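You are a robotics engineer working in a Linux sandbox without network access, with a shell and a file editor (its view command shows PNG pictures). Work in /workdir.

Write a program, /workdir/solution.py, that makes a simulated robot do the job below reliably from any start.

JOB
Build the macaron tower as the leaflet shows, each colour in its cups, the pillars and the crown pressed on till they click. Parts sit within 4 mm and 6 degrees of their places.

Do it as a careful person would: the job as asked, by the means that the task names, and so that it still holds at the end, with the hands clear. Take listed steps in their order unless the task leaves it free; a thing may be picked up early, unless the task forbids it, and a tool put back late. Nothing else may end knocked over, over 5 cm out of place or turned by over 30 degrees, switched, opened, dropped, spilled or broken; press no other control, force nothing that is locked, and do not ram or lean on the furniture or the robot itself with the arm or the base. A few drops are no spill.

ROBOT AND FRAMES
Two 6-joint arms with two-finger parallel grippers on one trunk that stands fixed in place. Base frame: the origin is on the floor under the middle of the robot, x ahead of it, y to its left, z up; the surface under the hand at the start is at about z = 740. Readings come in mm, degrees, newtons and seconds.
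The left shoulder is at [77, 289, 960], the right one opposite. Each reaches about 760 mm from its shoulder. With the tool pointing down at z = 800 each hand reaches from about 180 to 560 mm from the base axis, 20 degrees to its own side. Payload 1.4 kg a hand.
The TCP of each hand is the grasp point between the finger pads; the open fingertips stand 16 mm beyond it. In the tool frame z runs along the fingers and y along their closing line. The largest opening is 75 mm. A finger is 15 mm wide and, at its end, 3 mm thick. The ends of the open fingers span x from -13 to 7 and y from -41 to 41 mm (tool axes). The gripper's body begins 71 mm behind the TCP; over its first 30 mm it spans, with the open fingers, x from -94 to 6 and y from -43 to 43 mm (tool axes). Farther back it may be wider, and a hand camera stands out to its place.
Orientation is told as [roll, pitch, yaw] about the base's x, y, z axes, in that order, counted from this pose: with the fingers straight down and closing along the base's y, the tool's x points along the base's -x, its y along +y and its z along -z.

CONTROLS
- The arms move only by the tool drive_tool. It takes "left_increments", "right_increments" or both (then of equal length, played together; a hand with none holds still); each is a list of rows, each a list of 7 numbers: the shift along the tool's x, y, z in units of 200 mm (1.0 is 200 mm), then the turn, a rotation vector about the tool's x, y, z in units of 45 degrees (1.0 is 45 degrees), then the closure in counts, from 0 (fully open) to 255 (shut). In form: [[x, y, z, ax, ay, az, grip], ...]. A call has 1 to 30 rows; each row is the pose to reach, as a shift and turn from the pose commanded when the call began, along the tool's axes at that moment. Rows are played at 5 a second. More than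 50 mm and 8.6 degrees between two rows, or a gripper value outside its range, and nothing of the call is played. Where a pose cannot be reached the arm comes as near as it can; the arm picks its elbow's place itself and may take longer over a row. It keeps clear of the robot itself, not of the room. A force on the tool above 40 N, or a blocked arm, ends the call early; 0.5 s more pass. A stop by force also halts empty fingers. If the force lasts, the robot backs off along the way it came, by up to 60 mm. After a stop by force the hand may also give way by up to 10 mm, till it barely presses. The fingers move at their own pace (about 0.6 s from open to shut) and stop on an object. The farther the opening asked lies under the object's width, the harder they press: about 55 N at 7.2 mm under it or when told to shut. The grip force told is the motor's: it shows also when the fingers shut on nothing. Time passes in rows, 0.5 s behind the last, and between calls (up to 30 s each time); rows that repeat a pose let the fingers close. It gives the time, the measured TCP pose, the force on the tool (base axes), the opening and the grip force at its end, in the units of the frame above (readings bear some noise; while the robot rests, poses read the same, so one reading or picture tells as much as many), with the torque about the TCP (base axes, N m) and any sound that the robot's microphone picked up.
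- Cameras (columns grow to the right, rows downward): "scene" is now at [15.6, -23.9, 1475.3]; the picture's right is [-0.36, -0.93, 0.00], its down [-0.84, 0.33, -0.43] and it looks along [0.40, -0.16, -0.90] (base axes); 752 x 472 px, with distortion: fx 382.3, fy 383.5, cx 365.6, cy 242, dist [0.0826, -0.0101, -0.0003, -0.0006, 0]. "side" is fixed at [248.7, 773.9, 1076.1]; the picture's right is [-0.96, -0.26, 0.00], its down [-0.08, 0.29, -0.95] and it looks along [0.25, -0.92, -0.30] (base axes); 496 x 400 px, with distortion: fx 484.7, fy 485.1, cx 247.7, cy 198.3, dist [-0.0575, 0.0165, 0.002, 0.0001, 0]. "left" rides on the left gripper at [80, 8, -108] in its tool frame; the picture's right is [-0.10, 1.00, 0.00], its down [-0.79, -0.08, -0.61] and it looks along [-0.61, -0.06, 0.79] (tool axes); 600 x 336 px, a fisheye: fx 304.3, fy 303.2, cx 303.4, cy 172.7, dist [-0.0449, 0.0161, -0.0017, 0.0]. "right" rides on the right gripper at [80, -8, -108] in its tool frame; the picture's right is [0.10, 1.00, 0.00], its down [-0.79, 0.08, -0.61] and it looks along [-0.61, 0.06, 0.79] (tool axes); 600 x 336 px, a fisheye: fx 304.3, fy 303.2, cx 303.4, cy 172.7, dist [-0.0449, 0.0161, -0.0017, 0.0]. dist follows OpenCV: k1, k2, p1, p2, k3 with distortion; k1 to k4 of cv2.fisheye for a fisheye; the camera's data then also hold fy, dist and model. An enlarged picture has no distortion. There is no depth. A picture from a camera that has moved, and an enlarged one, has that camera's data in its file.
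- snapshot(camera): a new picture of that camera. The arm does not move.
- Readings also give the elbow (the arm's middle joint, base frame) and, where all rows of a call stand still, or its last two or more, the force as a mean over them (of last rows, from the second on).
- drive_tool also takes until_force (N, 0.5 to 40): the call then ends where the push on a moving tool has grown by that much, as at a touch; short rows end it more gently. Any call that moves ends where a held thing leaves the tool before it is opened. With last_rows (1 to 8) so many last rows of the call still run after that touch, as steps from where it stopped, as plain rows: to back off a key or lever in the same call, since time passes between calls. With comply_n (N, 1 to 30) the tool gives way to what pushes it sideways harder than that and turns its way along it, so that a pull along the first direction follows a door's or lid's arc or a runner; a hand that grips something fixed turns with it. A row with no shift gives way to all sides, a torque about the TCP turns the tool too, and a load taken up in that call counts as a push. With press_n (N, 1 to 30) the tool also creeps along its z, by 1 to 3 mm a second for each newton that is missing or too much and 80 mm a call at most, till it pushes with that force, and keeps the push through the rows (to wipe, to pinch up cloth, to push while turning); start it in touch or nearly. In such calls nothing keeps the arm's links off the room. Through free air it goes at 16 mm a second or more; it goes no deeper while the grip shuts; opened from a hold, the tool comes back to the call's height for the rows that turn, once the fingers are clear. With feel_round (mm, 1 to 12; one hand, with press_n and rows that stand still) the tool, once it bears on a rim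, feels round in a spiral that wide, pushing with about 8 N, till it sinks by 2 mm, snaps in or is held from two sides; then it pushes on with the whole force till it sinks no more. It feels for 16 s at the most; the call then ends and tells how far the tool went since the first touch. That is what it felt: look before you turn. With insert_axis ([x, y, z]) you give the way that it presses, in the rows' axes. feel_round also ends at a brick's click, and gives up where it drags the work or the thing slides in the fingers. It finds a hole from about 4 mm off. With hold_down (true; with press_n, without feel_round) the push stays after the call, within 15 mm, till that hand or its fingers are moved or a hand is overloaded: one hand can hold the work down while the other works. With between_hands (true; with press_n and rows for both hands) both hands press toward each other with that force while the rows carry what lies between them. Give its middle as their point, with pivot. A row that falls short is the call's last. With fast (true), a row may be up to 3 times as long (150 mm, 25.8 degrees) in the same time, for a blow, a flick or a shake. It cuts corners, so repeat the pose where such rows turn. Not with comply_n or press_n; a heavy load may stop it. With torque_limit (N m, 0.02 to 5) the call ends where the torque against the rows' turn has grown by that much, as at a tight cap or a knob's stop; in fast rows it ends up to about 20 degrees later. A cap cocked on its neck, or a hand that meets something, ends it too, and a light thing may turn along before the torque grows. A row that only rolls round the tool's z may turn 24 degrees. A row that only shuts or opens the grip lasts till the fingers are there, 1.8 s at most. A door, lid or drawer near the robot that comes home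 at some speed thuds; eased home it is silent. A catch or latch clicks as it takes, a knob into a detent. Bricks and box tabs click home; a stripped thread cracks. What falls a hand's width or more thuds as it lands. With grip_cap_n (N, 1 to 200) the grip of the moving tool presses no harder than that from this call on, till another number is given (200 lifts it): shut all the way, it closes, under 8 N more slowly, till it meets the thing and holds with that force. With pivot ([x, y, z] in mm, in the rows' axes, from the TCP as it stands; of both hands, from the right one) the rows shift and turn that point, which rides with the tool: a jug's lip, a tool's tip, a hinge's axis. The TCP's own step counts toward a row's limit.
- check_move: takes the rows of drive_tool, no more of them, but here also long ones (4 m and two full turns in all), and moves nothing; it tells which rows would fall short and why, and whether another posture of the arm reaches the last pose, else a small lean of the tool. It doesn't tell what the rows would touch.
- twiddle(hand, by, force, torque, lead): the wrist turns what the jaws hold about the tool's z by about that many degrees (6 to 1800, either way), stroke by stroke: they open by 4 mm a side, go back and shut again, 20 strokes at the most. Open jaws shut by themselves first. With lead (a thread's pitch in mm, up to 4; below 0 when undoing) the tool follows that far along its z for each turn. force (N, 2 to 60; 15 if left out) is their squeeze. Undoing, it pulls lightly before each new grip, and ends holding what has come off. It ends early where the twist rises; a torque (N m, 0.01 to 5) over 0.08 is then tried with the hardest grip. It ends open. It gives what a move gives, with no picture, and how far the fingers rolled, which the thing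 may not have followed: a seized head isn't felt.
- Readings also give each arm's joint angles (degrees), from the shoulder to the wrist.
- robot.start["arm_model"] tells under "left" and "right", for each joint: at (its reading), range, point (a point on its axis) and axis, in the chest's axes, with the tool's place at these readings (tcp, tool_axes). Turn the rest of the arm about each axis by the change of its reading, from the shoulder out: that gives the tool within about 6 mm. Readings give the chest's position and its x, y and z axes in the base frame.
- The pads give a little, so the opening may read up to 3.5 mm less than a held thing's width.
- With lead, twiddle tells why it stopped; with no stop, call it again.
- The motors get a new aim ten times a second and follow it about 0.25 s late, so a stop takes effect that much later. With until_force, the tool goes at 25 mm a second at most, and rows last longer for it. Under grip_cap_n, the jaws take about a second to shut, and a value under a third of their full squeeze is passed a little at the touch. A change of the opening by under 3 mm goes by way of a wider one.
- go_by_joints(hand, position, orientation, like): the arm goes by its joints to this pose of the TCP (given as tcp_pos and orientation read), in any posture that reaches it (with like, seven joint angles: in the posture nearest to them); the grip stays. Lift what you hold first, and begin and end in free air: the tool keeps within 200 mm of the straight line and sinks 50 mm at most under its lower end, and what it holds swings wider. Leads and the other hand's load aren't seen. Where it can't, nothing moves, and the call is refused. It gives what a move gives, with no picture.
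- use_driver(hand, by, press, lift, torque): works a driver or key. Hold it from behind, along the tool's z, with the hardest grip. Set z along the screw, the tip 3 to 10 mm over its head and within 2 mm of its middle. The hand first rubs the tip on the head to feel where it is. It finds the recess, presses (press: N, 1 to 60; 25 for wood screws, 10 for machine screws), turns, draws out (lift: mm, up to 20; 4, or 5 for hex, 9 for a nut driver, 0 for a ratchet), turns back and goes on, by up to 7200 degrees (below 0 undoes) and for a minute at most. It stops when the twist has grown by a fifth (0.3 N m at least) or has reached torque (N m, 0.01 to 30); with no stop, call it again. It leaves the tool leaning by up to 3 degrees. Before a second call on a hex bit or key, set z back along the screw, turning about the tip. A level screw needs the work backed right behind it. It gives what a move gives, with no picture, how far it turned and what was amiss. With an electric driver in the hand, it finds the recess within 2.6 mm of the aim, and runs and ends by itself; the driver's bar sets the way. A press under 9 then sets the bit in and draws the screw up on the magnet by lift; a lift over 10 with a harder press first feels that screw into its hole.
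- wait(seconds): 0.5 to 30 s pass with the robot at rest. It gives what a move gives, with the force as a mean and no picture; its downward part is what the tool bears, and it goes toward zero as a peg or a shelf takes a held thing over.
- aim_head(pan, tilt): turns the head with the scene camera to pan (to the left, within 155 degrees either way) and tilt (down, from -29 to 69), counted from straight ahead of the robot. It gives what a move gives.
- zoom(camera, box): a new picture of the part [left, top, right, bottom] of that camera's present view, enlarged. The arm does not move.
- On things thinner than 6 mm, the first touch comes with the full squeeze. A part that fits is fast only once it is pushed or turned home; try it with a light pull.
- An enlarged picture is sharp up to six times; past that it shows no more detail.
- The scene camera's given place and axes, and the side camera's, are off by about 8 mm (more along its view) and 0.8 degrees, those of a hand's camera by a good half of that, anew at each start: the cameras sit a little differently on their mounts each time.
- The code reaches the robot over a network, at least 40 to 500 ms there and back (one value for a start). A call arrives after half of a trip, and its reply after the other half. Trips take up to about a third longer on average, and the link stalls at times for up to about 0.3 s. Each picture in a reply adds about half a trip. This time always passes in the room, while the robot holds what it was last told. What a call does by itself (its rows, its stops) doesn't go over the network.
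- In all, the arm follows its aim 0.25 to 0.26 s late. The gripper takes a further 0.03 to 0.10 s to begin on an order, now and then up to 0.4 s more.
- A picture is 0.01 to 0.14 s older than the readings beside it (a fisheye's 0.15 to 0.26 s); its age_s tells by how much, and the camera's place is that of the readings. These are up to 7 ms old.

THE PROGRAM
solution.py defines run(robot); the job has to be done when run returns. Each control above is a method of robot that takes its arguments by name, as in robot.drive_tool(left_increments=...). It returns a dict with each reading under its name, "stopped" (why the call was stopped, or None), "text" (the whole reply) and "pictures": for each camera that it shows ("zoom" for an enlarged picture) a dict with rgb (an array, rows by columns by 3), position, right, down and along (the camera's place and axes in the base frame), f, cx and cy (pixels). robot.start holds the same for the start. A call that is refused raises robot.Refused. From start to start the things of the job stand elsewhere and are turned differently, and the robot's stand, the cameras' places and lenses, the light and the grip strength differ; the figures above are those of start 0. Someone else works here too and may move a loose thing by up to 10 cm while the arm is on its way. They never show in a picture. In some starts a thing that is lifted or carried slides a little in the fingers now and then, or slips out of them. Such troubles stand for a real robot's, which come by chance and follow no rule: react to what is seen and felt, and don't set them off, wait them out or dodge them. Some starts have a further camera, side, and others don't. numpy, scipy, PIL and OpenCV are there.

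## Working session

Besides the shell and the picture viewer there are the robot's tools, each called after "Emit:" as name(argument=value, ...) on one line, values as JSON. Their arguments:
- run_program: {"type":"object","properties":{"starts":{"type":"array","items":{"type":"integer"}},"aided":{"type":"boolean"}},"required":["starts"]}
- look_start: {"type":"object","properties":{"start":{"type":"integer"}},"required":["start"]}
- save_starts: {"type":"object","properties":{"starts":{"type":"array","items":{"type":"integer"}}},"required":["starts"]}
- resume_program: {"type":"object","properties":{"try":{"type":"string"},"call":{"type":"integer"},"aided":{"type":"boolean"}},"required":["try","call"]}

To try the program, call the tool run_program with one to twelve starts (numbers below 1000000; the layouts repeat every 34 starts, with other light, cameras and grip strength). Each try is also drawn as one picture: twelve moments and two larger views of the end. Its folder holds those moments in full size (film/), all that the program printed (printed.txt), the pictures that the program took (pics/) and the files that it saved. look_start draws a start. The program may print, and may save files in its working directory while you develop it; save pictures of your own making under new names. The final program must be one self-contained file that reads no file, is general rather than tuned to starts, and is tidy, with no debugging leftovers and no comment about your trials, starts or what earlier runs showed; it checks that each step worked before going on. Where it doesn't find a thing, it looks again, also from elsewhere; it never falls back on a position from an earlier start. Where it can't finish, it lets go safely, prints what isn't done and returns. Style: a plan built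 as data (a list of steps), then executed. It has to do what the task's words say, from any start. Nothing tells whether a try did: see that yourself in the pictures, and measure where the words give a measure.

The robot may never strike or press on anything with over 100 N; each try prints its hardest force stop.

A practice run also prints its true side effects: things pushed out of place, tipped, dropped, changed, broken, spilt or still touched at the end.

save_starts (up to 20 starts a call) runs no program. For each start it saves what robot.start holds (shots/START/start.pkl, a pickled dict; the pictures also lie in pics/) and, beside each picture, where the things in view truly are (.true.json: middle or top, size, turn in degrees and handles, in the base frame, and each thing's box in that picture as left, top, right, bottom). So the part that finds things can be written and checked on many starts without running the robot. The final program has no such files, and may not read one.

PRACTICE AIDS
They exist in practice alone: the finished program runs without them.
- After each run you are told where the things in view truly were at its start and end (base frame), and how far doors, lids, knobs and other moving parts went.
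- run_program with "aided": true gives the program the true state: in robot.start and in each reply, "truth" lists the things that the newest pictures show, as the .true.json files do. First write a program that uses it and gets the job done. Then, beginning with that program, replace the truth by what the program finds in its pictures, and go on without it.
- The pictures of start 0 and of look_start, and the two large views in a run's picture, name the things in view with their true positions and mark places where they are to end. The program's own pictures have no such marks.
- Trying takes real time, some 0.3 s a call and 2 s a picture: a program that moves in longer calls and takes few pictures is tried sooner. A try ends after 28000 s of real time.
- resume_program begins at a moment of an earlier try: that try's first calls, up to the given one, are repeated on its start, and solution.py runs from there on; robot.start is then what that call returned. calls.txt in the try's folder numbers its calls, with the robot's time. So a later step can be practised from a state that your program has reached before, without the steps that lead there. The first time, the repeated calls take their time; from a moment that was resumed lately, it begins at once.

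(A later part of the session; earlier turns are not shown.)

```bash
cd /workdir && cat src/40_room.py
```

```text
# ---------------------------------------------------------------------------------------------- the room

TRAY_HALF, TRAY_FLOOR, TRAY_RIM = np.array([165.0, 107.0]), 4.0, 13.0
LEAFLET_HALF_WIDTH, LEAFLET_DEPTH, LEAFLET_HEIGHT = 210.0, 157.0, 252.0
CELL, MAP_CORNER, MAP_SHAPE = 3.0, np.array([120.0, -950.0]), (270, 500)


@dataclass(eq=False)
class Thing:
    name: str
    pose: Pose
    host: "Thing" = None      # the part of the tower that it has been put on

    @property
    def shape(self):
        return SHAPES[self.name]

    @property
    def built(self):
        return self.name == "base" or self.host is not None

    def cylinders(self):
        """Upright cylinders (x, y, radius, bottom, top) that cover it."""
        found = []
        for solid in self.shape.solids:
            radius, ends = max(r for r, _ in solid), self.pose.at([UP * solid[0][1], UP * solid[-1][1]])
            rise = radius * np.sin(np.radians(self.pose.tilt))
            found.append([*ends.mean(0)[:2], radius + flat_distance(*ends) / 2, ends[:, 2].min() - rise,
                          ends[:, 2].max() + rise])
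        return found


def gap(across, upward):
    """The distance from a solid, given the distances from its side and from its top or bottom."""
    return np.where((across > 0) & (upward > 0), np.hypot(across, upward), np.maximum(across, upward))


class Room:
    """What is known of the things on the table, and of what the arms must not touch."""

    def __init__(self):
        self.things = []
        self.tray = self.leaflet = self.table = self.table_half = None
        self.unexplored_top = TABLE + 110

    def all(self, name):
        return [thing for thing in self.things if thing.name == name]

    def one(self, name):
        found = self.all(name)
        if not found:
            raise Trouble(f"the {name} is not to be seen")
        return found[0]

    def outside_tray(self, points):
        return np.max(np.abs(self.tray.local(points)[..., :2]) - TRAY_HALF, axis=-1)

    def outside_table(self, points):
        return np.max(np.abs(self.table.local(points)[..., :2]) - self.table_half, axis=-1)

    def ground(self, point):
        return TABLE + (TRAY_FLOOR if self.tray and self.outside_tray(point) < 0 else 0)

    def leaflet_cloud(self):
        corners = np.array([(0, 0), (LEAFLET_DEPTH, LEAFLET_HEIGHT), (LEAFLET_DEPTH + 10, 0), (0, 0)])
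        section = np.vstack([np.linspace(a, b, 6) for a, b in zip(corners, corners[1:])])
        return self.leaflet.at([(x, y, z) for x, z in section for y in np.linspace(-1, 1, 9) * LEAFLET_HALF_WIDTH])

    def covers(self, view, point, but=()):
        """Clouds of the solids that may stand between the camera and a point."""
        distance = flat_distance(view.camera.p, point)
        found = []
        for thing in self.things:
            if thing not in but and flat_distance(thing.pose.p, point) < 220:
                for points in clouds(thing.name, thing.pose):
                    above = points[:, 2].min() > point[2] - 3
                    before = flat_distance(view.camera.p, thing.pose.p) < distance and points[:, 2].max() > point[2] + 8
                    if above or before:
                        found.append(points)
        return found

    def obstacles(self, things):
        """A function that gives each sphere's distance from the furniture and the given things."""
        cylinders = np.array([c for thing in things for c in thing.cylinders()])

        def distances(points):
            places, z = points[:, :3], points[:, 2]
            gaps = [z - self.unexplored_top, np.hypot(places[:, 0], places[:, 1]) - MAST_RADIUS,
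                    gap(np.maximum(places[:, 0] - STAND_FRONT, np.abs(places[:, 1]) - STAND_HALF_WIDTH), z - STAND_TOP)]
            if len(cylinders):
                across = np.hypot(places[:, :1] - cylinders[:, 0], places[:, 1:2] - cylinders[:, 1]) - cylinders[:, 2]
                gaps.append(gap(across, np.maximum(cylinders[:, 3] - z[:, None], z[:, None] - cylinders[:, 4])).min(1))
            if self.tray:
                outside = self.outside_tray(places)
                gaps += [gap(outside, z - TABLE - TRAY_FLOOR), gap(np.abs(outside + 5) - 5, z - TABLE - TRAY_RIM)]
            if self.leaflet:
                x, y, height = self.leaflet.local(places).T
                before = (height * LEAFLET_DEPTH - x * LEAFLET_HEIGHT) / np.hypot(LEAFLET_DEPTH, LEAFLET_HEIGHT)
                beside = np.abs(y) - LEAFLET_HALF_WIDTH if self.table else before
                gaps.append(gap(beside, np.maximum(before, height - LEAFLET_HEIGHT)) - 3)
            if self.table:
                x, y, _ = self.table.local(places).T
                gaps += [self.table_half[0] + 15 - x, self.table_half[1] + 40 + y]
            return np.min(gaps, axis=0) - points[:, 3]

        return distances


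def map_of(view, image, z):
    """An image of the view, laid out on a map of the level z; and where the view shows that level."""
    cells = np.moveaxis(np.indices(MAP_SHAPE), 0, -1) * CELL + MAP_CORNER
    points = np.concatenate([cells, np.full(MAP_SHAPE + (1,), z)], -1)
    pixels = view.project(points).astype(np.float32)
    visible = cv2.remap(view.hidden(margin=3), pixels, None, cv2.INTER_NEAREST, borderValue=1) == 0
    visible &= np.linalg.norm(points - view.camera.p, axis=-1) < 2.2 * (view.camera.p[2] - z)
    return cv2.remap(image, pixels, None, cv2.INTER_LINEAR) * visible, visible


def table_map(views):
    """A map of the table's level: 1 where some view shows the bare table, -1 where only something else."""
    likeness, visible = zip(*(map_of(view, view.likeness("table") * (view.value > 45), TABLE) for view in views))
    return np.where(np.max(likeness, axis=0) > 0.5, 1, -1).astype(np.float32) * np.any(visible, axis=0)


def peaks_of(image, least, spacing):
    """Where the image is at its highest, as (row, column), the highest first."""
    peaks = np.argwhere((image == cv2.dilate(image, np.ones((2 * spacing + 1,) * 2, np.uint8))) & (image > least))
    return peaks[np.argsort(-image[tuple(peaks.T)])]


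def match_pattern(chart, points, signs, yaws):
    """The level pose at which points with the given signs agree best with the map, and how well (up to 1)."""
    size = int(np.linalg.norm(points, axis=1).max() / CELL) + 2
    chart, best = cv2.GaussianBlur(chart, (0, 0), 0.8), (None, -1.0)
    for yaw in yaws:
        kernel = np.zeros((2 * size + 1,) * 2, np.float32)
        cells = np.round(points @ about_z(yaw)[:2, :2].T / CELL).astype(int) + size
        np.add.at(kernel, tuple(cells.T), signs / len(signs))
        scores = cv2.filter2D(chart, -1, kernel, borderType=cv2.BORDER_CONSTANT)
        cell = np.unravel_index(scores.argmax(), scores.shape)
        if scores[cell] > best[1]:
            best = Pose([*(np.array(cell) * CELL + MAP_CORNER), TABLE], about_z(yaw)), float(scores[cell])
    return best


def find_outline_on_table(chart, low, high, yaws, open_behind=False):
    """Finds a rectangle that covers the table, from low to high in its own axes."""
    points = np.moveaxis(np.mgrid[low[0] - 12:high[0] + 12:2, low[1] - 12:high[1] + 12:2], 0, -1).reshape(-1, 2) + 1
    outside = np.max(np.maximum(low - points, points - high), axis=1)
    keep = (outside > -12) & (points[:, 0] < (high[0] - 12 if open_behind else np.inf))
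    pose, _ = match_pattern(chart, points[keep], np.sign(outside[keep]), yaws)
    return match_pattern(chart, points[keep], np.sign(outside[keep]), pose.yaw + np.arange(-2, 2.1, 0.5))


def find_furniture(room, views):
    """Finds the table, and on it the tray and the leaflet."""
    chart = table_map(views)
    bare = cv2.morphologyEx((chart > 0).astype(np.uint8), cv2.MORPH_OPEN, np.ones((4, 4), np.uint8))
    _, labels, stats, _ = cv2.connectedComponentsWithStats(cv2.dilate(bare, np.ones((7, 7), np.uint8)))
    cells = np.argwhere((labels == 1 + stats[1:, cv2.CC_STAT_AREA].argmax()) & (bare > 0))
    middle, size, yaw = cv2.minAreaRect((cells * CELL + MAP_CORNER).astype(np.float32))
    room.table = Pose([*middle, TABLE], about_z(wrap(yaw, 90)))
    room.table_half = np.array(sorted(size)) / 2
    room.tray, tray_score = find_outline_on_table(chart, -TRAY_HALF, TRAY_HALF, np.arange(-90, 90, 4))
    room.leaflet, leaflet_score = find_outline_on_table(
        chart, np.array([0, -LEAFLET_HALF_WIDTH]), np.array([90, LEAFLET_HALF_WIDTH]), np.arange(-32, 33, 4), True)
    return min(tray_score, leaflet_score)


# ---------------------------------------------------------------------------------------------- finding things

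def plate_guesses(view, name):
    """Poses at which a plate's cups would lie on gold rings of the picture."""
    shape, cups = SHAPES[name], np.array(cup_places(name))
    radius = np.hypot(*np.mgrid[-9:10, -9:10]) * CELL
    on_ring, inside = (radius > CUP_INNER) & (radius < CUP_OUTER), radius < CUP_INNER - 4
    gold, _ = map_of(view, np.clip(view.likeness("gold"), 0, 1), TABLE + shape.floor + 2)
    scores = cv2.filter2D(gold, -1, on_ring / on_ring.sum() - inside / inside.sum())
    rings = np.array([[*(cell * CELL + MAP_CORNER), TABLE + shape.floor] for cell in peaks_of(scores, 0.22, 8)[:30]])
    chord, ranked = flat_distance(*cups[:2]), []
    for a, b in itertools.permutations(rings, 2):
        if abs(flat_distance(a, b) / chord - 1) < 0.2:
            axes = about_z(heading(b - a) - heading(cups[1] - cups[0]))
            pose = Pose((a + b) / 2 - axes @ cups[:2].mean(0), axes)
            offs = np.linalg.norm(pose.at(cups)[:, None] - rings, axis=-1)
            matched = offs.min(1) < 18
            ranked.append((matched.sum(), pose, cups[matched], view.project(rings[offs.argmin(1)[matched]])))
    for count, pose, points, pixels in sorted(ranked, key=lambda entry: -entry[0])[:2]:
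        if count >= max(2, len(cups) - 3):
            change = least_squares(lambda x: np.r_[(view.project(pose.nudged(x).at(points)) - pixels).ravel(),
                                                   x[:3] / 15, x[3:] / [2, 2, 10]], np.zeros(6)).x
            yield pose.nudged(change)


def blob_guesses(view, name, blocked):
    """Poses at which a macaron or a gold part would stand on thick patches of its colour."""
    shape = SHAPES[name]
    mask = cv2.morphologyEx((view.likeness(shape.colour) > 0.55).astype(np.uint8), cv2.MORPH_CLOSE,
                            np.ones((3, 3), np.uint8))
    depth = cv2.GaussianBlur(cv2.distanceTransform(mask * (blocked == 0), cv2.DIST_L2, 5), (0, 0), 1.5)
    heights = [16] if name in FLAVOURS else np.arange(shape.solids[0][-1][1], 15, -18)
    for (row, column), height in itertools.product(peaks_of(depth, 2.5, 5), heights):
        point = view.on_level([column, row], TABLE + height)
        if flat_distance(point, view.camera.p) < 650 and 7 < depth[row, column] / view.scale(point) < 30:
            yield Pose([*point[:2], TABLE])


def guesses(room, view, name, but=()):
    if SHAPES[name].colour == "white":
        return plate_guesses(view, name)
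    plates = [points for thing in room.things if thing not in but
              and thing.shape.colour == "white" and SHAPES[name].colour == "gold"
              for points in clouds(thing.name, thing.pose)]
    return blob_guesses(view, name, view.hidden(plates))


def filled(view, name, pose, covers):
    """The share of a part's visible inside that has its colour."""
    mask = np.zeros(view.shape, np.uint8)
    for solid in [MACARON[-3:]] if name in FLAVOURS else SHAPES[name].solids:
        view.paint(mask, cv2.convexHull(view.project(pose.at(cloud(solid))).astype(np.float32))[:, 0])
    inside = (cv2.erode(mask, np.ones((3, 3), np.uint8)) > 0) & (view.hidden(covers) == 0)
    return float(np.mean(view.likeness(SHAPES[name].colour)[inside] > 0.4)) if inside.any() else 0.0


def test_guess(room, view, name, guess, reach, but=()):
    """Fits a part that stands near the guess. Gives the fit, and how well it agrees with the picture (up to 1)."""
    covers = room.covers(view, guess.p, but)
    level = Pose([*guess.p[:2], room.ground(guess.p)], about_z(guess.yaw))
    fit = fit_outline(view, name, level, [10, 10, 2.5, 1, 1, 8], covers, reach)
    if abs(fit.pose.p[2] - level.p[2]) > 8 or not fit.share:
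        return fit, 0.0
    return fit, fit.share * (1 if SHAPES[name].colour == "white" else filled(view, name, fit.pose, covers))


def examine(room, views, name, guess, source):
    """Tests a guess in the view that it came from, then in the nearest others. Gives the pose, and a score that
    is positive where the thing is there."""
    fits, score, evidence = [], 0.0, 0.0
    for view in sorted(views, key=lambda view: (view is not source, np.linalg.norm(view.camera.p - guess.p))):
        if view.shows(guess.p) and evidence < 4:
            fit, quality = test_guess(room, view, name, guess, 6.0 if fits else 9.0)
            score += (quality - 0.45) * fit.seen * min(view.scale(guess.p), 1.0)
            evidence += fit.seen
            if quality > 0.55 and fit.seen > 0.3:
                fits.append((fit.seen * view.scale(guess.p) ** 2, fit.pose))
                guess = fits[0][1]
        if not fits:
            return guess, -1.0
    weights = [weight for weight, _ in fits]
    pose = guess.nudged(np.average([guess.change_to(pose) for _, pose in fits], axis=0, weights=weights))
    return Pose([*pose.p[:2], room.ground(pose.p)], about_z(pose.yaw)), score


def missing(room):
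    """The names of the things that the plan needs and that have not been found."""
    needed = Counter(["base"] + [step[1] for step in PLAN])
    return needed - Counter(thing.name for thing in room.things)


def is_vacant(room, name, pose, but=()):
    if room.table and room.outside_table(pose.p) > 10:
        return False
    if room.leaflet and room.table:
        x, y, _ = room.leaflet.local(pose.p)
        if x > -5 and abs(y) < LEAFLET_HALF_WIDTH:
            return False
    return all(flat_distance(pose.p, thing.pose.p) > thing.shape.radius + SHAPES[name].radius - 10
               for thing in room.things if thing.pose.p[2] < TABLE + 15 and thing not in but)


def find_missing(room, views):
    """Adds to the room whichever of the missing things the views show."""
    for group in (("base",), ("large tier",), ("small tier",), FLAVOURS + ("crown", "long pillar", "short pillar")):
        found = []
        for name in (name for name in group if missing(room)[name]):
            settled = []
            for view, guess in ((view, guess) for view in views for guess in guesses(room, view, name)):
                if is_vacant(room, name, guess) and all(flat_distance(guess.p, place) > 22 for place in settled):
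                    pose, score = examine(room, views, name, guess, view)
                    found.append((score, name, pose))
                    if score > 0.3:
                        settled.append(pose.p)
                    if score > 0.5 and len(group) == 1:
                        break
        for score, name, pose in sorted(found, key=lambda entry: -entry[0]):
            if score > 0.08 and missing(room)[name] and is_vacant(room, name, pose):
                room.things.append(Thing(name, pose))


def sight(room, view, thing, spread, reach=6.0):
    """The fit of a thing near where it is thought to be."""
    return fit_outline(view, thing.name, thing.pose, spread, room.covers(view, thing.pose.p, [thing]), reach)


def review(room, view):
    """Takes note of loose things near the hand that have been moved."""
    unconfirmed = [thing for thing in room.things if not thing.built and thing is not view.hand.load
                   and flat_distance(thing.pose.p, view.tool.p) < 280
                   and not (view.shows(thing.pose.p) and sight(room, view, thing, [5, 5, 2, 1, 1, 4]).good)]
    for name in {thing.name for thing in unconfirmed}:
        for guess in guesses(room, view, name, unconfirmed):
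            thing = min((thing for thing in unconfirmed if thing.name == name),
                        key=lambda thing: flat_distance(thing.pose.p, guess.p), default=None)
            if thing and flat_distance(thing.pose.p, guess.p) < 140 and is_vacant(room, name, guess, [thing]):
                fit, quality = test_guess(room, view, name, guess, 9.0, [thing])
                if quality > 0.75 and fit.seen > 0.5 and view.scale(guess.p) > 0.8:
                    thing.pose = upright(fit.pose)
                    unconfirmed.remove(thing)
```

```bash
cd /workdir && cat src/50_hand.py
```

```text
# ---------------------------------------------------------------------------------------------- the hands

FRICTION = np.array([0.17, 0.66, 0.32, 0.27, 0.28, 0.25])     # how far each joint trails its command
FULL_OPENING = 75.0
# An arm's errors: six joint offsets, six sags under its weight, a shift of the whole arm and one of the gripper.
ERRORS_LIKELY = np.r_[np.zeros(6), 0, 0.7, 0.4, 0.5, 1.0, 0, np.zeros(6)]
ERRORS_SPREAD = np.r_[1.5, 1, 1, 2.5, 2.5, 2.5, 0.01, 0.6, 0.5, 0.6, 0.6, 0.01, 12, 12, 10, 2, 1, 2]


def true_joints(hand, q, errors):
    return q + errors[:6] + errors[6:12] * gravity_arms(hand, q)


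def true_pose(hand, q, errors):
    return forward(hand, true_joints(hand, q, errors)).shifted(errors[12:15]) @ Pose(errors[15:])


def rows_between(a, b):
    """How many rows at full pace lie between two poses."""
    cosine = (np.trace(a.R.T @ b.R) - 1) / 2
    return max(np.linalg.norm(b.p - a.p) / 36, np.degrees(np.arccos(np.clip(cosine, -1, 1))) / 6.0)


class Hand:
    """One arm with its gripper and camera. Poses are true ones; joint angles are those that the motors read."""

    def __init__(self, robot, name, readings, room):
        self.robot, self.name, self.readings, self.room = robot, name, readings, room
        self.errors, self.mount, self.cast = ERRORS_LIKELY, nominal_mount(name), np.zeros(2)
        self.grip, self.load, self.hold, self.other = 0, None, None, None
        self.aim, self.slack, self.bias = self.joints, np.zeros(6), np.zeros(6)

    def reading(self, key):
        return np.array(self.readings[f"{self.name}_{key}"], float)

    @property
    def read_pose(self):
        axes = Rotation.from_euler("xyz", self.reading("orientation"), degrees=True).as_matrix()
        return Pose(self.reading("tcp_pos"), axes @ TOOL_DOWN)

    @property
    def joints(self):
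        coarse, fine = self.reading("joint angles")[[0, 1, 3, 4, 5, 6]], inverse(self.name, self.read_pose)
        return coarse if fine is None or np.abs(fine - coarse).max() > 0.5 else fine

    def pose_at(self, q):
        return true_pose(self.name, q, self.errors)

    @property
    def pose(self):
        return self.pose_at(self.joints)

    @property
    def opening(self):
        return float(self.reading("grip_width"))

    def joints_for(self, pose, spare=3.0):
        """The joint angles for a pose; None where it is out of reach."""
        q = inverse(self.name, pose.shifted(-self.errors[12:15]) @ Pose(-self.errors[15:]))
        if q is None:
            return None
        q = 2 * q - true_joints(self.name, q, self.errors)
        return q if np.all((q > JOINT_RANGE[:, 0] + spare) & (q < JOINT_RANGE[:, 1] - spare)) else None

    def call(self, control, **arguments):
        reply = getattr(self.robot, control)(**arguments)
        self.readings.update({key: value for key, value in reply.items() if key.startswith(("left_", "right_"))})
        return reply

    # ---- looking

    def look(self, box=None):
        reply = self.call("zoom", camera=self.name, box=box) if box else self.call("snapshot", camera=self.name)
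        picture = reply["pictures"]["zoom" if box else self.name]
        return View(picture, self)

    def pose_to_see(self, point, distance, axes, off_axis=22.0):
        """The pose with these axes in which a point shows just beyond the fingertips."""
        return Pose(point - axes @ (self.mount.p + distance * about_y(-off_axis)[:, 2]), axes)

    # ---- keeping clear

    def tool_spheres(self, opening=None, load=None, hold=None):
        spheres = [gripper_spheres(self.opening if opening is None else opening),
                   np.r_[self.mount.at([0, 0, -13]), 16]]
        if load:
            points = np.vstack([hold.at(points[::4]) for points in map(cloud, load.shape.solids)])
            spheres.append(np.c_[points, np.zeros(len(points))])
        return np.vstack(spheres)

    def gaps(self, tool_spheres, things, other_joints):
        """A function that tells, for given joint angles, how far each of the arm's spheres keeps from the things,
        the furniture, the other arm and its own shoulder."""
        others = np.vstack(arm_spheres(self.other.name, other_joints, self.other.tool_spheres()))
        others = others[others[:, 3] > 3] + [0, 0, 0, 25]
        distances, shift = self.room.obstacles(things), np.r_[self.errors[12:15], 0]
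        tool_spheres = tool_spheres + np.r_[self.errors[15:], 0]

        def at(q):
            tool, links, root = arm_spheres(self.name, true_joints(self.name, q, self.errors), tool_spheres)
            spheres = np.vstack([tool, links]) + shift
            found = np.minimum(distances(spheres), apart(spheres, others))
            found[:len(tool)] = np.minimum(found[:len(tool)], apart(tool, root))
            return found

        return at

    def clearance(self):
        """A function that tells how far the arm, as it is, keeps from everything at given joint angles."""
        gaps = self.gaps(self.tool_spheres(None, self.load, self.hold),
                         [thing for thing in self.room.things if thing is not self.load], self.other.joints)
        return lambda q: gaps(q).min()

    # ---- moving

    def send(self, rows, **options):
        reply = self.call("drive_tool", **{f"{self.name}_increments": rows}, **options)
        if "out of reach" in reply["text"]:
            reply = {**reply, "stopped": reply["stopped"] or "a row fell short"}
        if reply["stopped"] or "press_n" in options:
            self.aim = self.joints + self.bias + FRICTION * self.slack
        return reply

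    def follow(self, path, pace=1.0, touching=False, **options):
        """Drives along joint angles, easing in and out. Each joint's command leads it by its friction."""
        poses = [forward(self.name, q) for q in path]
        lengths = np.r_[0, np.cumsum([rows_between(a, b) / pace + 1e-6 for a, b in zip(poses, poses[1:])])]
        for count in itertools.count(2):
            steps = np.minimum(np.minimum(0.12 * 2.5 ** np.arange(count)[::-1], 0.5 * (1 + np.arange(count))), 1)
            if steps.sum() >= lengths[-1]:
                break
        marks = np.cumsum(steps) / steps.sum() * lengths[-1]
        stations = np.stack([np.interp(marks, lengths, angles) for angles in np.transpose(path)], -1)
        spans, slack, aims = np.ptp(path, axis=0), self.slack, [(self.aim, self.slack)]
        for previous, q in zip([path[0], *stations], stations):
            slack = np.clip(slack + (spans > 0.08) * (q - previous) / 0.03, -1, 1)
            last, aim = aims[-1][0], np.where(spans > 0.08, q + self.bias + FRICTION * slack, self.aim)
            parts = 1 + int(rows_between(forward(self.name, last), forward(self.name, aim)) / 1.2)
            aims += [(part, slack) for part in np.linspace(last, aim, parts + 1)[1:]]
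        aims = aims[1:] + aims[-1:]
        while aims:
            origin, rows = forward(self.name, self.aim).inverse(), []
            while aims and len(rows) < 30 and (not rows or np.linalg.norm(rows[-1][3:6]) < 2):
                self.aim, self.slack = aims.pop(0)
                step = origin @ forward(self.name, self.aim)
                rows.append([*map(float, step.p / 200), *map(float, turn_of(step.R) / 45), self.grip])
            reply = self.send(rows, **options)
            if reply["stopped"]:
                return reply
        if not touching:
            lag = self.aim - self.joints
            self.bias += 0.4 * (spans > 0.4) * (lag - FRICTION * self.slack - self.bias)
            self.bias = np.clip(self.bias, lag - FRICTION - 0.25, lag + FRICTION + 0.25)
        return reply

    def glide(self, goal, pace=0.4, **options):
        """Moves in a straight line."""
        start = self.pose
        shares = np.linspace(0, 1, 2 + int(4 * rows_between(start, goal)))[1:]
        path = [self.joints_for(start.nudged(start.change_to(goal) * share), 1.5) for share in shares]
        if path[-1] is None:
            raise Trouble("a pose is out of reach")
        return self.follow([self.joints] + [q for q in path if q is not None], pace, **options)

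    def settle(self, goal, within):
        """Corrects until the tool is in line with the goal."""
        for _ in range(4):
            if np.linalg.norm(self.pose.change_to(goal) * [1, 1, 0.4, 1, 1, 0.4]) < within:
                break
            self.check(self.glide(goal))

    def check(self, reply):
        if reply["stopped"]:
            raise Trouble(f"the {self.name} hand was stopped: {reply['stopped']}")

    def retreats(self, q):
        """Joint angles that are higher up or nearer to the shoulder than the given ones."""
        pose = self.pose_at(q)
        inward = -toward(SIDE[self.name] * q[0])
        found = [self.joints_for(pose.shifted(up * UP + back * inward), 6.0)
                 for up, back in ((50, 0), (40, 60), (110, 20), (110, 110), (190, 60), (40, 170), (200, 190))]
        found += [np.array([q[0], *tucked, 90, q[5]]) for tucked in ((5, 88, 79), (-12, 102, 79), (15, 75, 79))]
        return [q for q in found if q is not None]

    def route(self, end):
        """Joint angles along a short way to the end that keeps clear of everything."""
        clear, start = self.clearance(), self.joints
        nodes = [start, end] + self.retreats(start) + self.retreats(end)
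        poses = [forward(self.name, q) for q in nodes]
        lengths = np.array([[rows_between(a, b) for b in poses] for a in poses])
        stops = range(2, len(nodes))
        ways = [(0, *via, 1) for count in range(3) for via in itertools.permutations(stops, count)]
        ways.sort(key=lambda way: sum(lengths[leg] + 0.5 for leg in zip(way, way[1:])))
        ends = [(poses[index].p, clear(nodes[index])) for index in (0, 1)]

        def leg(a, b):
            return np.linspace(nodes[a], nodes[b], 3 + int(2.5 * lengths[a, b]))[1:]

        @functools.lru_cache(maxsize=None)
        def is_free(a, b, margin):
            return all(clear(q) > min(margin, *(room - 3 + 0.12 * np.linalg.norm(forward(self.name, q).p - place)
                                                for place, room in ends)) for q in leg(a, b))

        for margin in (28, 12):
            for way in ways:
                if all(is_free(a, b, margin) for a, b in zip(way, way[1:])):
                    return np.vstack([start] + [leg(a, b) for a, b in zip(way, way[1:])])
        raise Trouble(f"the {self.name} hand finds no free way")

    def travel(self, goal):
        end = self.joints_for(goal, 1.0)
        if end is None:
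            raise Trouble("a pose is out of reach")
        self.check(self.follow(self.route(end)))

    @property
    def rest(self):
        return Pose([250, -SIDE[self.name] * 470, 1000], tool_axes(-SIDE[self.name] * 20, 0))

    def park(self):
        if np.linalg.norm(self.pose.p - self.rest.p) > 30:
            self.travel(self.rest)

    def lower(self, goal):
        """Comes down on a goal from above, lining up on the way."""
        above = goal.shifted(9 * UP)
        self.check(self.glide(above))
        self.settle(above, 1.8)
        self.check(self.glide(goal, 0.2, touching=True))

    def rise(self, height):
        self.check(self.glide(self.pose.shifted(height * UP)))

    def set_opening(self, opening, **options):
        self.grip = int(round(255 * np.clip(1 - opening / FULL_OPENING, 0, 1)))
        return self.send([[0, 0, 0, 0, 0, 0, self.grip]], **options)
```

```bash
cd /workdir && cat src/60_survey.py src/70_grasp.py src/80_build.py
```

```text
# ---------------------------------------------------------------------------------------------- getting to know the room

FINGER_BOX = [170, 60, 430, 320]
FIRST_LOOKS = ((250, -230, 1010, 0, 0), (300, -330, 1030, -10, 15), (230, -100, 1020, -20, 5))
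SURVEY = {"right": ((310, -20), (330, -520), (560, -620)), "left": ((600, 90), (330, 100), (340, 290), (600, 290))}


def colour_cast(view):
    """How far the camera shifts tints, told by the table's."""
    samples, cast = view.tint[(view.value > 50) & (view.hidden() == 0)] - TINT["table"], np.zeros(2)
    for width in (0.17, 0.1, 0.06, 0.06):
        near = samples[np.linalg.norm(samples - cast, axis=1) < width]
        cast = np.median(near, axis=0) if len(near) else cast
    return cast


def sight_base(view):
    for guess in plate_guesses(view, "base"):
        fit = fit_outline(view, "base", guess, [30, 30, 30, 9, 9, 9], reach=5.0)
        if fit.share > 0.7 and fit.seen > 0.4:
            return fit
    return None


def sightings_of(room, views):
    """Each thing's place in each view that shows it well."""
    for view, thing in itertools.product(views, room.things):
        if view.shows(thing.pose.p):
            spread = [30, 30, 30, 9, 9, 9] if thing.shape.colour == "white" else [30, 30, 30, 1, 1, 1]
            fit = fit_outline(view, thing.name, thing.pose, spread, room.covers(view, thing.pose.p, [thing]), 8.0)
            if fit.share > 0.7 and fit.seen > 0.5:
                yield view, thing, fit


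def calibrate(room, sightings, views):
    """Fits the arms' errors and the things' places so that all sightings agree and show things standing level."""
    hands = list({view.hand.name: view.hand for view, _, _ in sightings}.values())
    things = list({id(thing): thing for _, thing, _ in sightings}.values())
    size = len(ERRORS_LIKELY)
    data = []
    for view, thing, fit in sightings:
        white = thing.shape.colour == "white"
        floor = [0.7, 0.7, 0.7, 0.2, 0.2, 0.15] if white else [1, 1, 1, 2, 2, 90]
        doubt = np.linalg.inv(fit.information + 1e-4 * np.eye(6)) + np.diag(floor) ** 2
        sight = unit(fit.pose.p - view.camera.p)
        doubt[:3, :3] += np.outer(sight, sight) * (0.004 if white else 0.03) ** 2 * np.sum((fit.pose.p - view.camera.p) ** 2)
        data.append((view, thing, view.tool.inverse() @ fit.pose, np.linalg.inv(np.linalg.cholesky(doubt))))
    for width in (30, 6, 3, 3):
        slopes = {}
        for view in views:
            view.place()
            nudged = (true_pose(view.hand.name, view.joints, view.hand.errors + way) for way in 0.01 * np.eye(size))
            slopes[id(view)] = np.array([view.tool.change_to(pose) for pose in nudged]).T / 0.01
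        spread = np.r_[np.tile(ERRORS_SPREAD, len(hands)), np.tile([100, 100, 100, 100], len(things))]
        spread[size * len(hands) + 2::4] = [1.5 if thing.name in FLAVOURS else 0.3 for thing in things]
        matrix = [np.diag(1 / spread)]
        misses = [np.r_[np.concatenate([ERRORS_LIKELY - hand.errors for hand in hands]),
                        np.ravel([[0, 0, room.ground(t.pose.p) - t.pose.p[2], 0] for t in things])] / spread]
        for view, thing, relative, weight in data:
            pose, slope = view.tool @ relative, slopes[id(view)]
            yaw = pose.yaw - wrap(pose.yaw - thing.pose.yaw, 360 / max(len(thing.shape.cups), 1))
            miss = weight @ pose.change_to(Pose(thing.pose.p, about_z(yaw)))
            row = np.zeros((6, len(spread)))
            first = size * hands.index(view.hand)
            row[:, first:first + size] = slope
            row[:3, first:first + size] += np.cross(np.radians(slope[3:].T), pose.p - view.tool.p).T
            row[[0, 1, 2, 5], size * len(hands) + 4 * things.index(thing) + np.arange(4)] = -1
            trust = (1 + miss @ miss / width ** 2) ** -0.5
            matrix.append(trust * weight @ row)
            misses.append(trust * miss)
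        change = np.linalg.lstsq(np.vstack(matrix), np.concatenate(misses), rcond=None)[0]
        for index, hand in enumerate(hands):
            hand.errors = hand.errors + change[size * index:size * (index + 1)]
        for thing, (x, y, z, yaw) in zip(things, change[size * len(hands):].reshape(-1, 4)):
            thing.pose = thing.pose.nudged([x, y, z, 0, 0, yaw])
    for view in views:
        view.place()


def viewpoints(hand, point, distances, rolls=(0,), pitches=(0, 12, 25), margin=30):
    """Free poses from which the hand sees a point, with their joint angles."""
    bearing, clear = heading(point - SHOULDER[hand.name]), hand.clearance()
    for distance, pitch, roll, swing in itertools.product(distances, pitches, rolls, (0, 25, -25)):
        pose = hand.pose_to_see(point, distance, tool_axes(bearing + swing, pitch, roll))
        q = hand.joints_for(pose, 8.0)
        if (q is not None and q[2] > 35 and pose.p[0] > 190 and not stand_hides(pose.at(hand.mount.p), point)
                and clear(q) > margin):
            yield pose, q


def look_at(hand, point, distances=(380, 320, 450, 540), rolls=(0, 45, -45, 90, -90)):
    """Takes a picture of a point from wherever the hand can get to; None where it cannot."""
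    for roll in rolls:
        for pose, _ in viewpoints(hand, point, distances, (roll,)):
            hand.travel(pose)
            return hand.look()
    return None


def prepare(hand, sightings, views):
    """Calibrates a hand's camera and, by sightings of the base, its arm."""
    room = hand.room
    if room.things:
        poses = [pose for pose, _ in viewpoints(hand, room.one("base").pose.p, (400, 460, 540), pitches=(15, 30, 40))]
    else:
        poses = [Pose([x, y, z], tool_axes(bearing, pitch)) for x, y, z, bearing, pitch in FIRST_LOOKS]
    for index, pose in enumerate(poses[:5]):
        hand.travel(pose)
        if index == 0:
            hand.mount, error = fit_mount(hand.look(FINGER_BOX), hand.mount)
            if error > 2:
                raise Trouble(f"the {hand.name} camera does not show the fingers")
        view = hand.look()
        hand.cast = hand.cast + colour_cast(view)
        view.balance(hand.cast)
        views.append(view)
        fit = sight_base(view)
        if fit:
            break
    else:
        raise Trouble("the base is not to be seen")
    if not room.things:
        room.things.append(Thing("base", Pose([*fit.pose.p[:2], TABLE], about_z(fit.pose.yaw))))
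        room.leaflet = Pose([fit.pose.p[0] + 90, 0, TABLE])
    base = room.one("base")
    sightings.append((view, base, fit))
    calibrate(room, sightings, views)
    options = list(viewpoints(hand, base.pose.p, (260, 330, 400, 480), (-85, -45, 0, 45, 85), (-12, 5, 22, 38)))
    visited = [view.joints]
    for _ in range(min(len(options), 5)):
        visited.append(max((q for _, q in options), key=lambda q: min(
            np.linalg.norm((q - other) * [1.5, 1, 1, 1, 1.5, 0.4]) for other in visited)))
    for q in sorted(visited[1:], key=lambda q: q[5]):
        hand.check(hand.follow(hand.route(q)))
        views.append(hand.look())
        fit = sight_base(views[-1])
        if fit:
            sightings.append((views[-1], base, fit))
    calibrate(room, sightings, views)


def survey(room, hands):
    """Calibrates both hands and finds everything on the table."""
    sightings, views = [], []
    hands["left"].park()
    for hand in hands["right"], hands["left"]:
        prepare(hand, sightings, views)
        views += filter(None, [look_at(hand, np.array([x, y, TABLE])) for x, y in SURVEY[hand.name]])
        hand.park()
    for _ in range(2):
        find_furniture(room, views)
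        find_missing(room, views)
        calibrate(room, list(sightings_of(room, views)), views)
    find_furniture(room, views)
    room.unexplored_top = TABLE
    return views


# ---------------------------------------------------------------------------------------------- choosing grasps

@dataclass(frozen=True)
class Grip:
    width: float      # of the part, where the pads hold it
    low: float        # the fingertips' height above its underside
    depth: float      # where its axis crosses the fingers, along the tool's z
    rise: float       # how far above the grasp the hand stops to look
    force: float


GRIPS = {
    "large tier": Grip(30, 11, 11, 45, 60), "small tier": Grip(30, 11, 11, 45, 60),
    "long pillar": Grip(26, 30, 4, 80, 60), "short pillar": Grip(26, 15, 4, 78, 60),
    "crown": Grip(48, 29, 6, 45, 60),
    **{flavour: Grip(41, 7.5, 10.5, 45, 25) for flavour in FLAVOURS},
}
PLAY = 14.0       # how much wider than a part the fingers open
BEARINGS = np.arange(0, 360, 15)
FINGERTIP = np.array([(7, 0, 16), (-2.5, 0, 16), (-10.9, 0, 8)])
EASY_LEANS = (0, 10, 20, -10, 30, -20)
ALL_LEANS = EASY_LEANS + (38, -28, 45, 50)


def grasp_on(name, bearing, lean):
    """The tool's pose, in a part's own axes."""
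    grip, axes = GRIPS[name], tool_axes(bearing, lean)
    x, y, _ = grip.depth * axes[:, 2]
    return Pose([-x, -y, grip.low - (FINGERTIP @ axes[2]).min()], axes)


class Site:
    """Tells how awkward it is for a hand to take or leave a part at a pose, among the given things."""

    def __init__(self, hand, name, pose, things):
        self.hand, self.name, self.pose, self.known = hand, name, pose, {}
        spheres = hand.tool_spheres(GRIPS[name].width + PLAY)
        self.gaps = hand.gaps(spheres, [Thing(name, pose), *things], hand.other.joints_for(hand.other.rest))
        self.caution = np.clip(0.7 + np.hypot(spheres[:, 0], spheres[:, 2] - 16) / 60, 1, 3.2)

    def cost(self, grasp):
        worst = 0.0
        for share in (0, 1, 0.4):
            q = self.hand.joints_for((self.pose @ grasp).shifted(share * GRIPS[self.name].rise * UP), 4.0)
            if q is None or q[2] < 20:
                return np.inf
            gaps = self.gaps(q)
            room = min((gaps[:len(self.caution)] / self.caution).min(), gaps[len(self.caution):].min() / 3.5, 7.0)
            if room < 1.5:
                return np.inf
            spare = np.minimum(q - JOINT_RANGE[:, 0], JOINT_RANGE[:, 1] - q).min()
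            strain = max(10 - spare, 0) / 2 + max(45 - q[2], 0) / 5 + abs(q[4] - 90) / 15 + abs(q[5]) / 70
            worst = max(worst, 30 / room - 30 / 7 + strain)
        return worst

    def costs(self, lean):
        """The cost from each bearing."""
        if lean not in self.known:
            self.known[lean] = np.array([self.cost(grasp_on(self.name, bearing, lean)) for bearing in BEARINGS])
        return self.known[lean]


@dataclass
class Way:
    """How a thing is moved: by which hand, with which grasp, and to which pose."""
    cost: float
    hand: Hand
    grasp: Pose
    goal: Pose


def cheapest(ways):
    return min(filter(None, ways), key=lambda way: way.cost, default=None)


def way_between(start, end, leans):
    """The best way for a hand from one site to another. A tier has to arrive with its cups as they are wanted."""
    name, best = start.name, None
    period = 360 // len(SHAPES[name].cups) if SHAPES[name].colour == "white" else 15
    mismatch = np.where((BEARINGS[:, None] - BEARINGS) % period, np.inf, 0)
    for lean in leans:
        effort = abs(lean) / (6 if name in FLAVOURS else 3) + 2 * (start.hand.name == "left")
        if (best is None or effort < best.cost) and np.isfinite(start.costs(lean)).any():
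            costs = effort + start.costs(lean)[:, None] + end.costs(lean) + mismatch
            take, put = np.unravel_index(costs.argmin(), costs.shape)
            if costs[take, put] < (best.cost if best else np.inf):
                goal = end.pose @ Pose([0, 0, 0], about_z(BEARINGS[put] - BEARINGS[take]))
                best = Way(costs[take, put], start.hand, grasp_on(name, BEARINGS[take], lean), goal)
    return best


def free_spots(room, thing):
    """Level places with room for a thing, those that suit the right hand first."""
    spots = np.moveaxis(np.mgrid[215:640:28, -680:380:28, TABLE:TABLE + 1], 0, -1).reshape(-1, 3)
    others = [other for other in room.things if other is not thing]
    margin = np.min([np.hypot(*(spots - other.pose.p).T[:2]) - other.shape.radius - 20 * other.built
                     for other in others], axis=0)
    x, y, _ = room.leaflet.local(spots).T
    margin = np.min([margin, np.abs(room.outside_tray(spots) + 6) + 2, -room.outside_table(spots) - 10,
                     np.maximum(-x, np.abs(y) - LEAFLET_HALF_WIDTH)], axis=0) - thing.shape.radius
    cost = (0.25 * np.linalg.norm(spots - thing.pose.p, axis=1) + 2 * np.maximum(30 - margin, 0)
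            + np.maximum(np.hypot(*(spots - SHOULDER["right"]).T[:2]) - 430, 0) + np.maximum(260 - spots[:, 0], 0))
    order = [index for index in np.argsort(cost) if margin[index] > 14]
    return [Pose([x, y, room.ground(np.array([x, y, z]))]) for x, y, z in spots[order]]


class Planner:
    """Finds ways to move one thing, among the given others."""

    def __init__(self, hands, thing, others):
        self.hands, self.thing, self.others = hands, thing, others
        self.starts = self.sites(thing.pose)

    def sites(self, pose):
        return [Site(hand, self.thing.name, pose, self.others) for hand in self.hands]

    def way(self, starts, ends, leans):
        return cheapest(way_between(start, end, leans) for start, end in zip(starts, ends))

    def direct(self, goal):
        return self.way(self.starts, self.sites(goal), EASY_LEANS)

    def nearer(self, room, goal):
        """A way to a free spot from which the goal is easier."""
        ends, found, halfway = self.sites(goal), [], None
        for spot in free_spots(room, self.thing):
            if flat_distance(spot.p, self.thing.pose.p) > 60:
                sites = self.sites(Pose(spot.p, about_z(self.thing.pose.yaw)))
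                way = self.way(self.starts, sites, ALL_LEANS)
                onward = way and self.way(self.sites(way.goal), ends, EASY_LEANS)
                halfway = halfway or way
                if onward:
                    way.cost += onward.cost
                    found.append(way)
            if len(found) == 5:
                break
        return cheapest(found) or halfway
# ---------------------------------------------------------------------------------------------- building

PIN_LENGTH = 14.0


def place_for(step, room):
    """Where a step's part belongs."""
    action, _, host_name, *cup = step
    host = room.one(host_name)
    if action == "fill":
        offset = toward(cup[0]) * host.shape.cup_circle + UP * host.shape.floor
    else:
        offset = UP * host.shape.seat
    return Pose(host.pose.at(offset), room.one("base").pose.R)


class Builder:
    def __init__(self, robot):
        self.room, readings = Room(), dict(robot.start)
        self.hands = right, left = [Hand(robot, name, readings, self.room) for name in ("right", "left")]
        right.other, left.other = left, right

    # ---- seeing

    def look(self, hand):
        view = hand.look()
        if hand.load:
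            hand.load.pose = view.tool @ hand.hold
        review(self.room, view)
        return view

    def views_of(self, hand, thing, first):
        """Pictures of a thing: from the given pose if that may show it, then from other sides."""
        if not stand_hides(first.at(hand.mount.p), thing.pose.p):
            if np.linalg.norm(hand.pose.p - first.p) > 6:
                hand.travel(first)
            yield self.look(hand)
        for distances, rolls in (((210, 250, 300), (0, 60, -60, 90, -90)), ((330, 400), (-70, 70, 0))):
            for pose, _ in viewpoints(hand, thing.pose.p, distances, rolls, (0, 15, -12, 30, 42), 15):
                hand.travel(pose)
                yield self.look(hand)
                break

    def locate(self, hand, thing, first):
        """Finds out just where a thing is. Gives the picture that shows it."""
        for view in self.views_of(hand, thing, first):
            fit = sight(self.room, view, thing, [5, 5, 1.5, 1, 1, 4])
            if fit.good:
                thing.pose = upright(fit.pose)
                return view
        self.room.things.remove(thing)
        raise Trouble(f"the {thing.name} is not where it was")

    def sight_tower(self, view, part):
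        """Corrects the tower's place by a sighting of one of its parts."""
        fit = sight(self.room, view, part, [3, 3, 1.2, 0.3, 0.3, 3], 4.0)
        if fit.good:
            shift = fit.pose.p - part.pose.p
            for thing in self.room.things:
                if thing.built:
                    thing.pose = thing.pose.shifted(shift)
            part.pose = upright(fit.pose)
        return fit.good

    def sight_load(self, view):
        """Corrects how the load lies in the fingers."""
        hand = view.hand
        inside = view.in_tool_axes()
        fit = fit_outline(inside, hand.load.name, hand.hold, [1, 0.4, 1, 0.5, 1, 1], reach=3.0)
        if not fit.good:
            fit = fit_outline(inside, hand.load.name, hand.hold, [8, 1, 8, 2, 12, 8], reach=10.0)
        if not fit.good:
            raise Trouble(f"the {hand.load.name} does not show between the fingers")
        hand.hold = fit.pose

    # ---- handling

    def take(self, thing, way):
        hand, grip, expected = way.hand, GRIPS[thing.name], thing.pose
        hand.other.park()
        if abs(hand.opening - grip.width - PLAY) > 2:
            hand.set_opening(grip.width + PLAY)
        self.locate(hand, thing, (expected @ way.grasp).shifted(grip.rise * UP))
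        if flat_distance(expected.p, thing.pose.p) > 12 or abs(wrap(expected.yaw - thing.pose.yaw)) > 8:
            raise Trouble(f"the {thing.name} has been moved")
        grasp = thing.pose @ way.grasp
        if flat_distance(hand.pose.p, grasp.p) > 15 or rows_between(hand.pose, grasp.shifted(grip.rise * UP)) > 1:
            hand.travel(grasp.shifted(grip.rise * UP))
        hand.lower(grasp)
        before = hand.pose
        hand.set_opening(0, grip_cap_n=grip.force)
        if not -5 < hand.opening - grip.width < 3:
            raise Trouble(f"the fingers did not close on the {thing.name}")
        hold = before.inverse() @ thing.pose
        hand.load, hand.hold, thing.host = thing, hold.shifted([0, -hold.at(UP * grip.low)[1], 0]), None
        hand.rise(grip.rise)

    def let_go(self, hand):
        thing, grip = hand.load, GRIPS[hand.load.name]
        thing.pose = upright(hand.pose @ hand.hold)
        hand.set_opening(grip.width + PLAY)
        hand.load = None
        hand.rise(grip.rise)

    def put_down(self, way):
        hand = way.hand
        hand.travel(way.goal.shifted(40 * UP) @ hand.hold.inverse())
        self.sight_load(self.look(hand))
        hand.lower(way.goal @ hand.hold.inverse())
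        self.let_go(hand)

    def line_up(self, step, way, height):
        """Brings the load above its place. Gives the tool's pose with the load in that place."""
        hand, host = way.hand, self.room.one(step[2])
        hand.travel(way.goal.shifted(height * UP) @ hand.hold.inverse())
        view = self.look(hand)
        self.sight_load(view)
        self.sight_tower(view, host)
        return Pose(place_for(step, self.room).p, way.goal.R) @ hand.hold.inverse()

    def push(self, hand, force, **options):
        return hand.send([[0, 0, 0, 0, 0, 0, hand.grip]] * 10, press_n=force,
                         insert_axis=[float(v) for v in -hand.pose.R[2]], **options)

    def fill(self, step, way):
        way.hand.lower(self.line_up(step, way, 35))

    def press(self, step, way):
        hand, goal = way.hand, self.line_up(step, way, 50)
        above = goal.shifted((PIN_LENGTH + 4) * UP)
        hand.check(hand.glide(above))
        hand.settle(above, 0.8)
        for height in (10, 4):
            hand.glide(goal.shifted(height * UP), 0.1, touching=True)
        self.push(hand, 25)

    def stack(self, step, way):
        hand, goal = way.hand, self.line_up(step, way, 60)
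        above = goal.shifted((PIN_LENGTH + 22 + 4) * UP)
        hand.check(hand.glide(above))
        hand.settle(above, 0.8)
        for height in (26, 14, 0):
            hand.glide(goal.shifted(height * UP), 0.1, touching=True)

    def planner(self, thing):
        return Planner(self.hands, thing, [other for other in self.room.things if other is not thing])

    def attempt(self, step):
        action, name, host_name = step[:3]
        while True:
            goal = place_for(step, self.room)
            loose = sorted((thing for thing in self.room.all(name) if not thing.built),
                           key=lambda thing: flat_distance(thing.pose.p, goal.p))
            thing = loose[0]
            planner = self.planner(thing)
            way = planner.direct(goal)
            if way:
                break
            way = planner.nearer(self.room, goal)
            if not way:
                raise Trouble(f"the {name} is out of reach")
            self.take(thing, way)
            self.put_down(way)
        self.take(thing, way)
        getattr(self, action)(step, way)
        self.let_go(way.hand)
        host = thing.host = self.room.one(host_name)
        view = self.locate(way.hand, thing, way.hand.pose)
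        thing.host = None
        self.sight_tower(view, host)
        place = place_for(step, self.room)
        period = 360 / len(thing.shape.cups) if action == "stack" else 1
        thing.pose = Pose(thing.pose.p, about_z(place.yaw + wrap(thing.pose.yaw - place.yaw, period)))
        self.verdict(thing, place)
        thing.host = host

    def verdict(self, thing, place):
        pass

    def recover(self):
        for hand in self.hands:
            if hand.load:
                raise Trouble("still holding")
            if hand.grip == 255:
                hand.set_opening(60)
                hand.rise(45)

    def carry_out(self, step):
        for _ in range(3):
            try:
                return self.attempt(step)
            except Trouble:
                self.recover()
        self.attempt(step)

    def build(self):
        survey(self.room, {hand.name: hand for hand in self.hands})
        base = self.room.one("base")
        base.pose = Pose(base.pose.p, about_z(-90 + wrap(base.pose.yaw + 90, 60)))
        for step in PLAN:
            self.carry_out(step)
        for hand in self.hands:
            hand.park()


def run(robot):
    Builder(robot).build()
```

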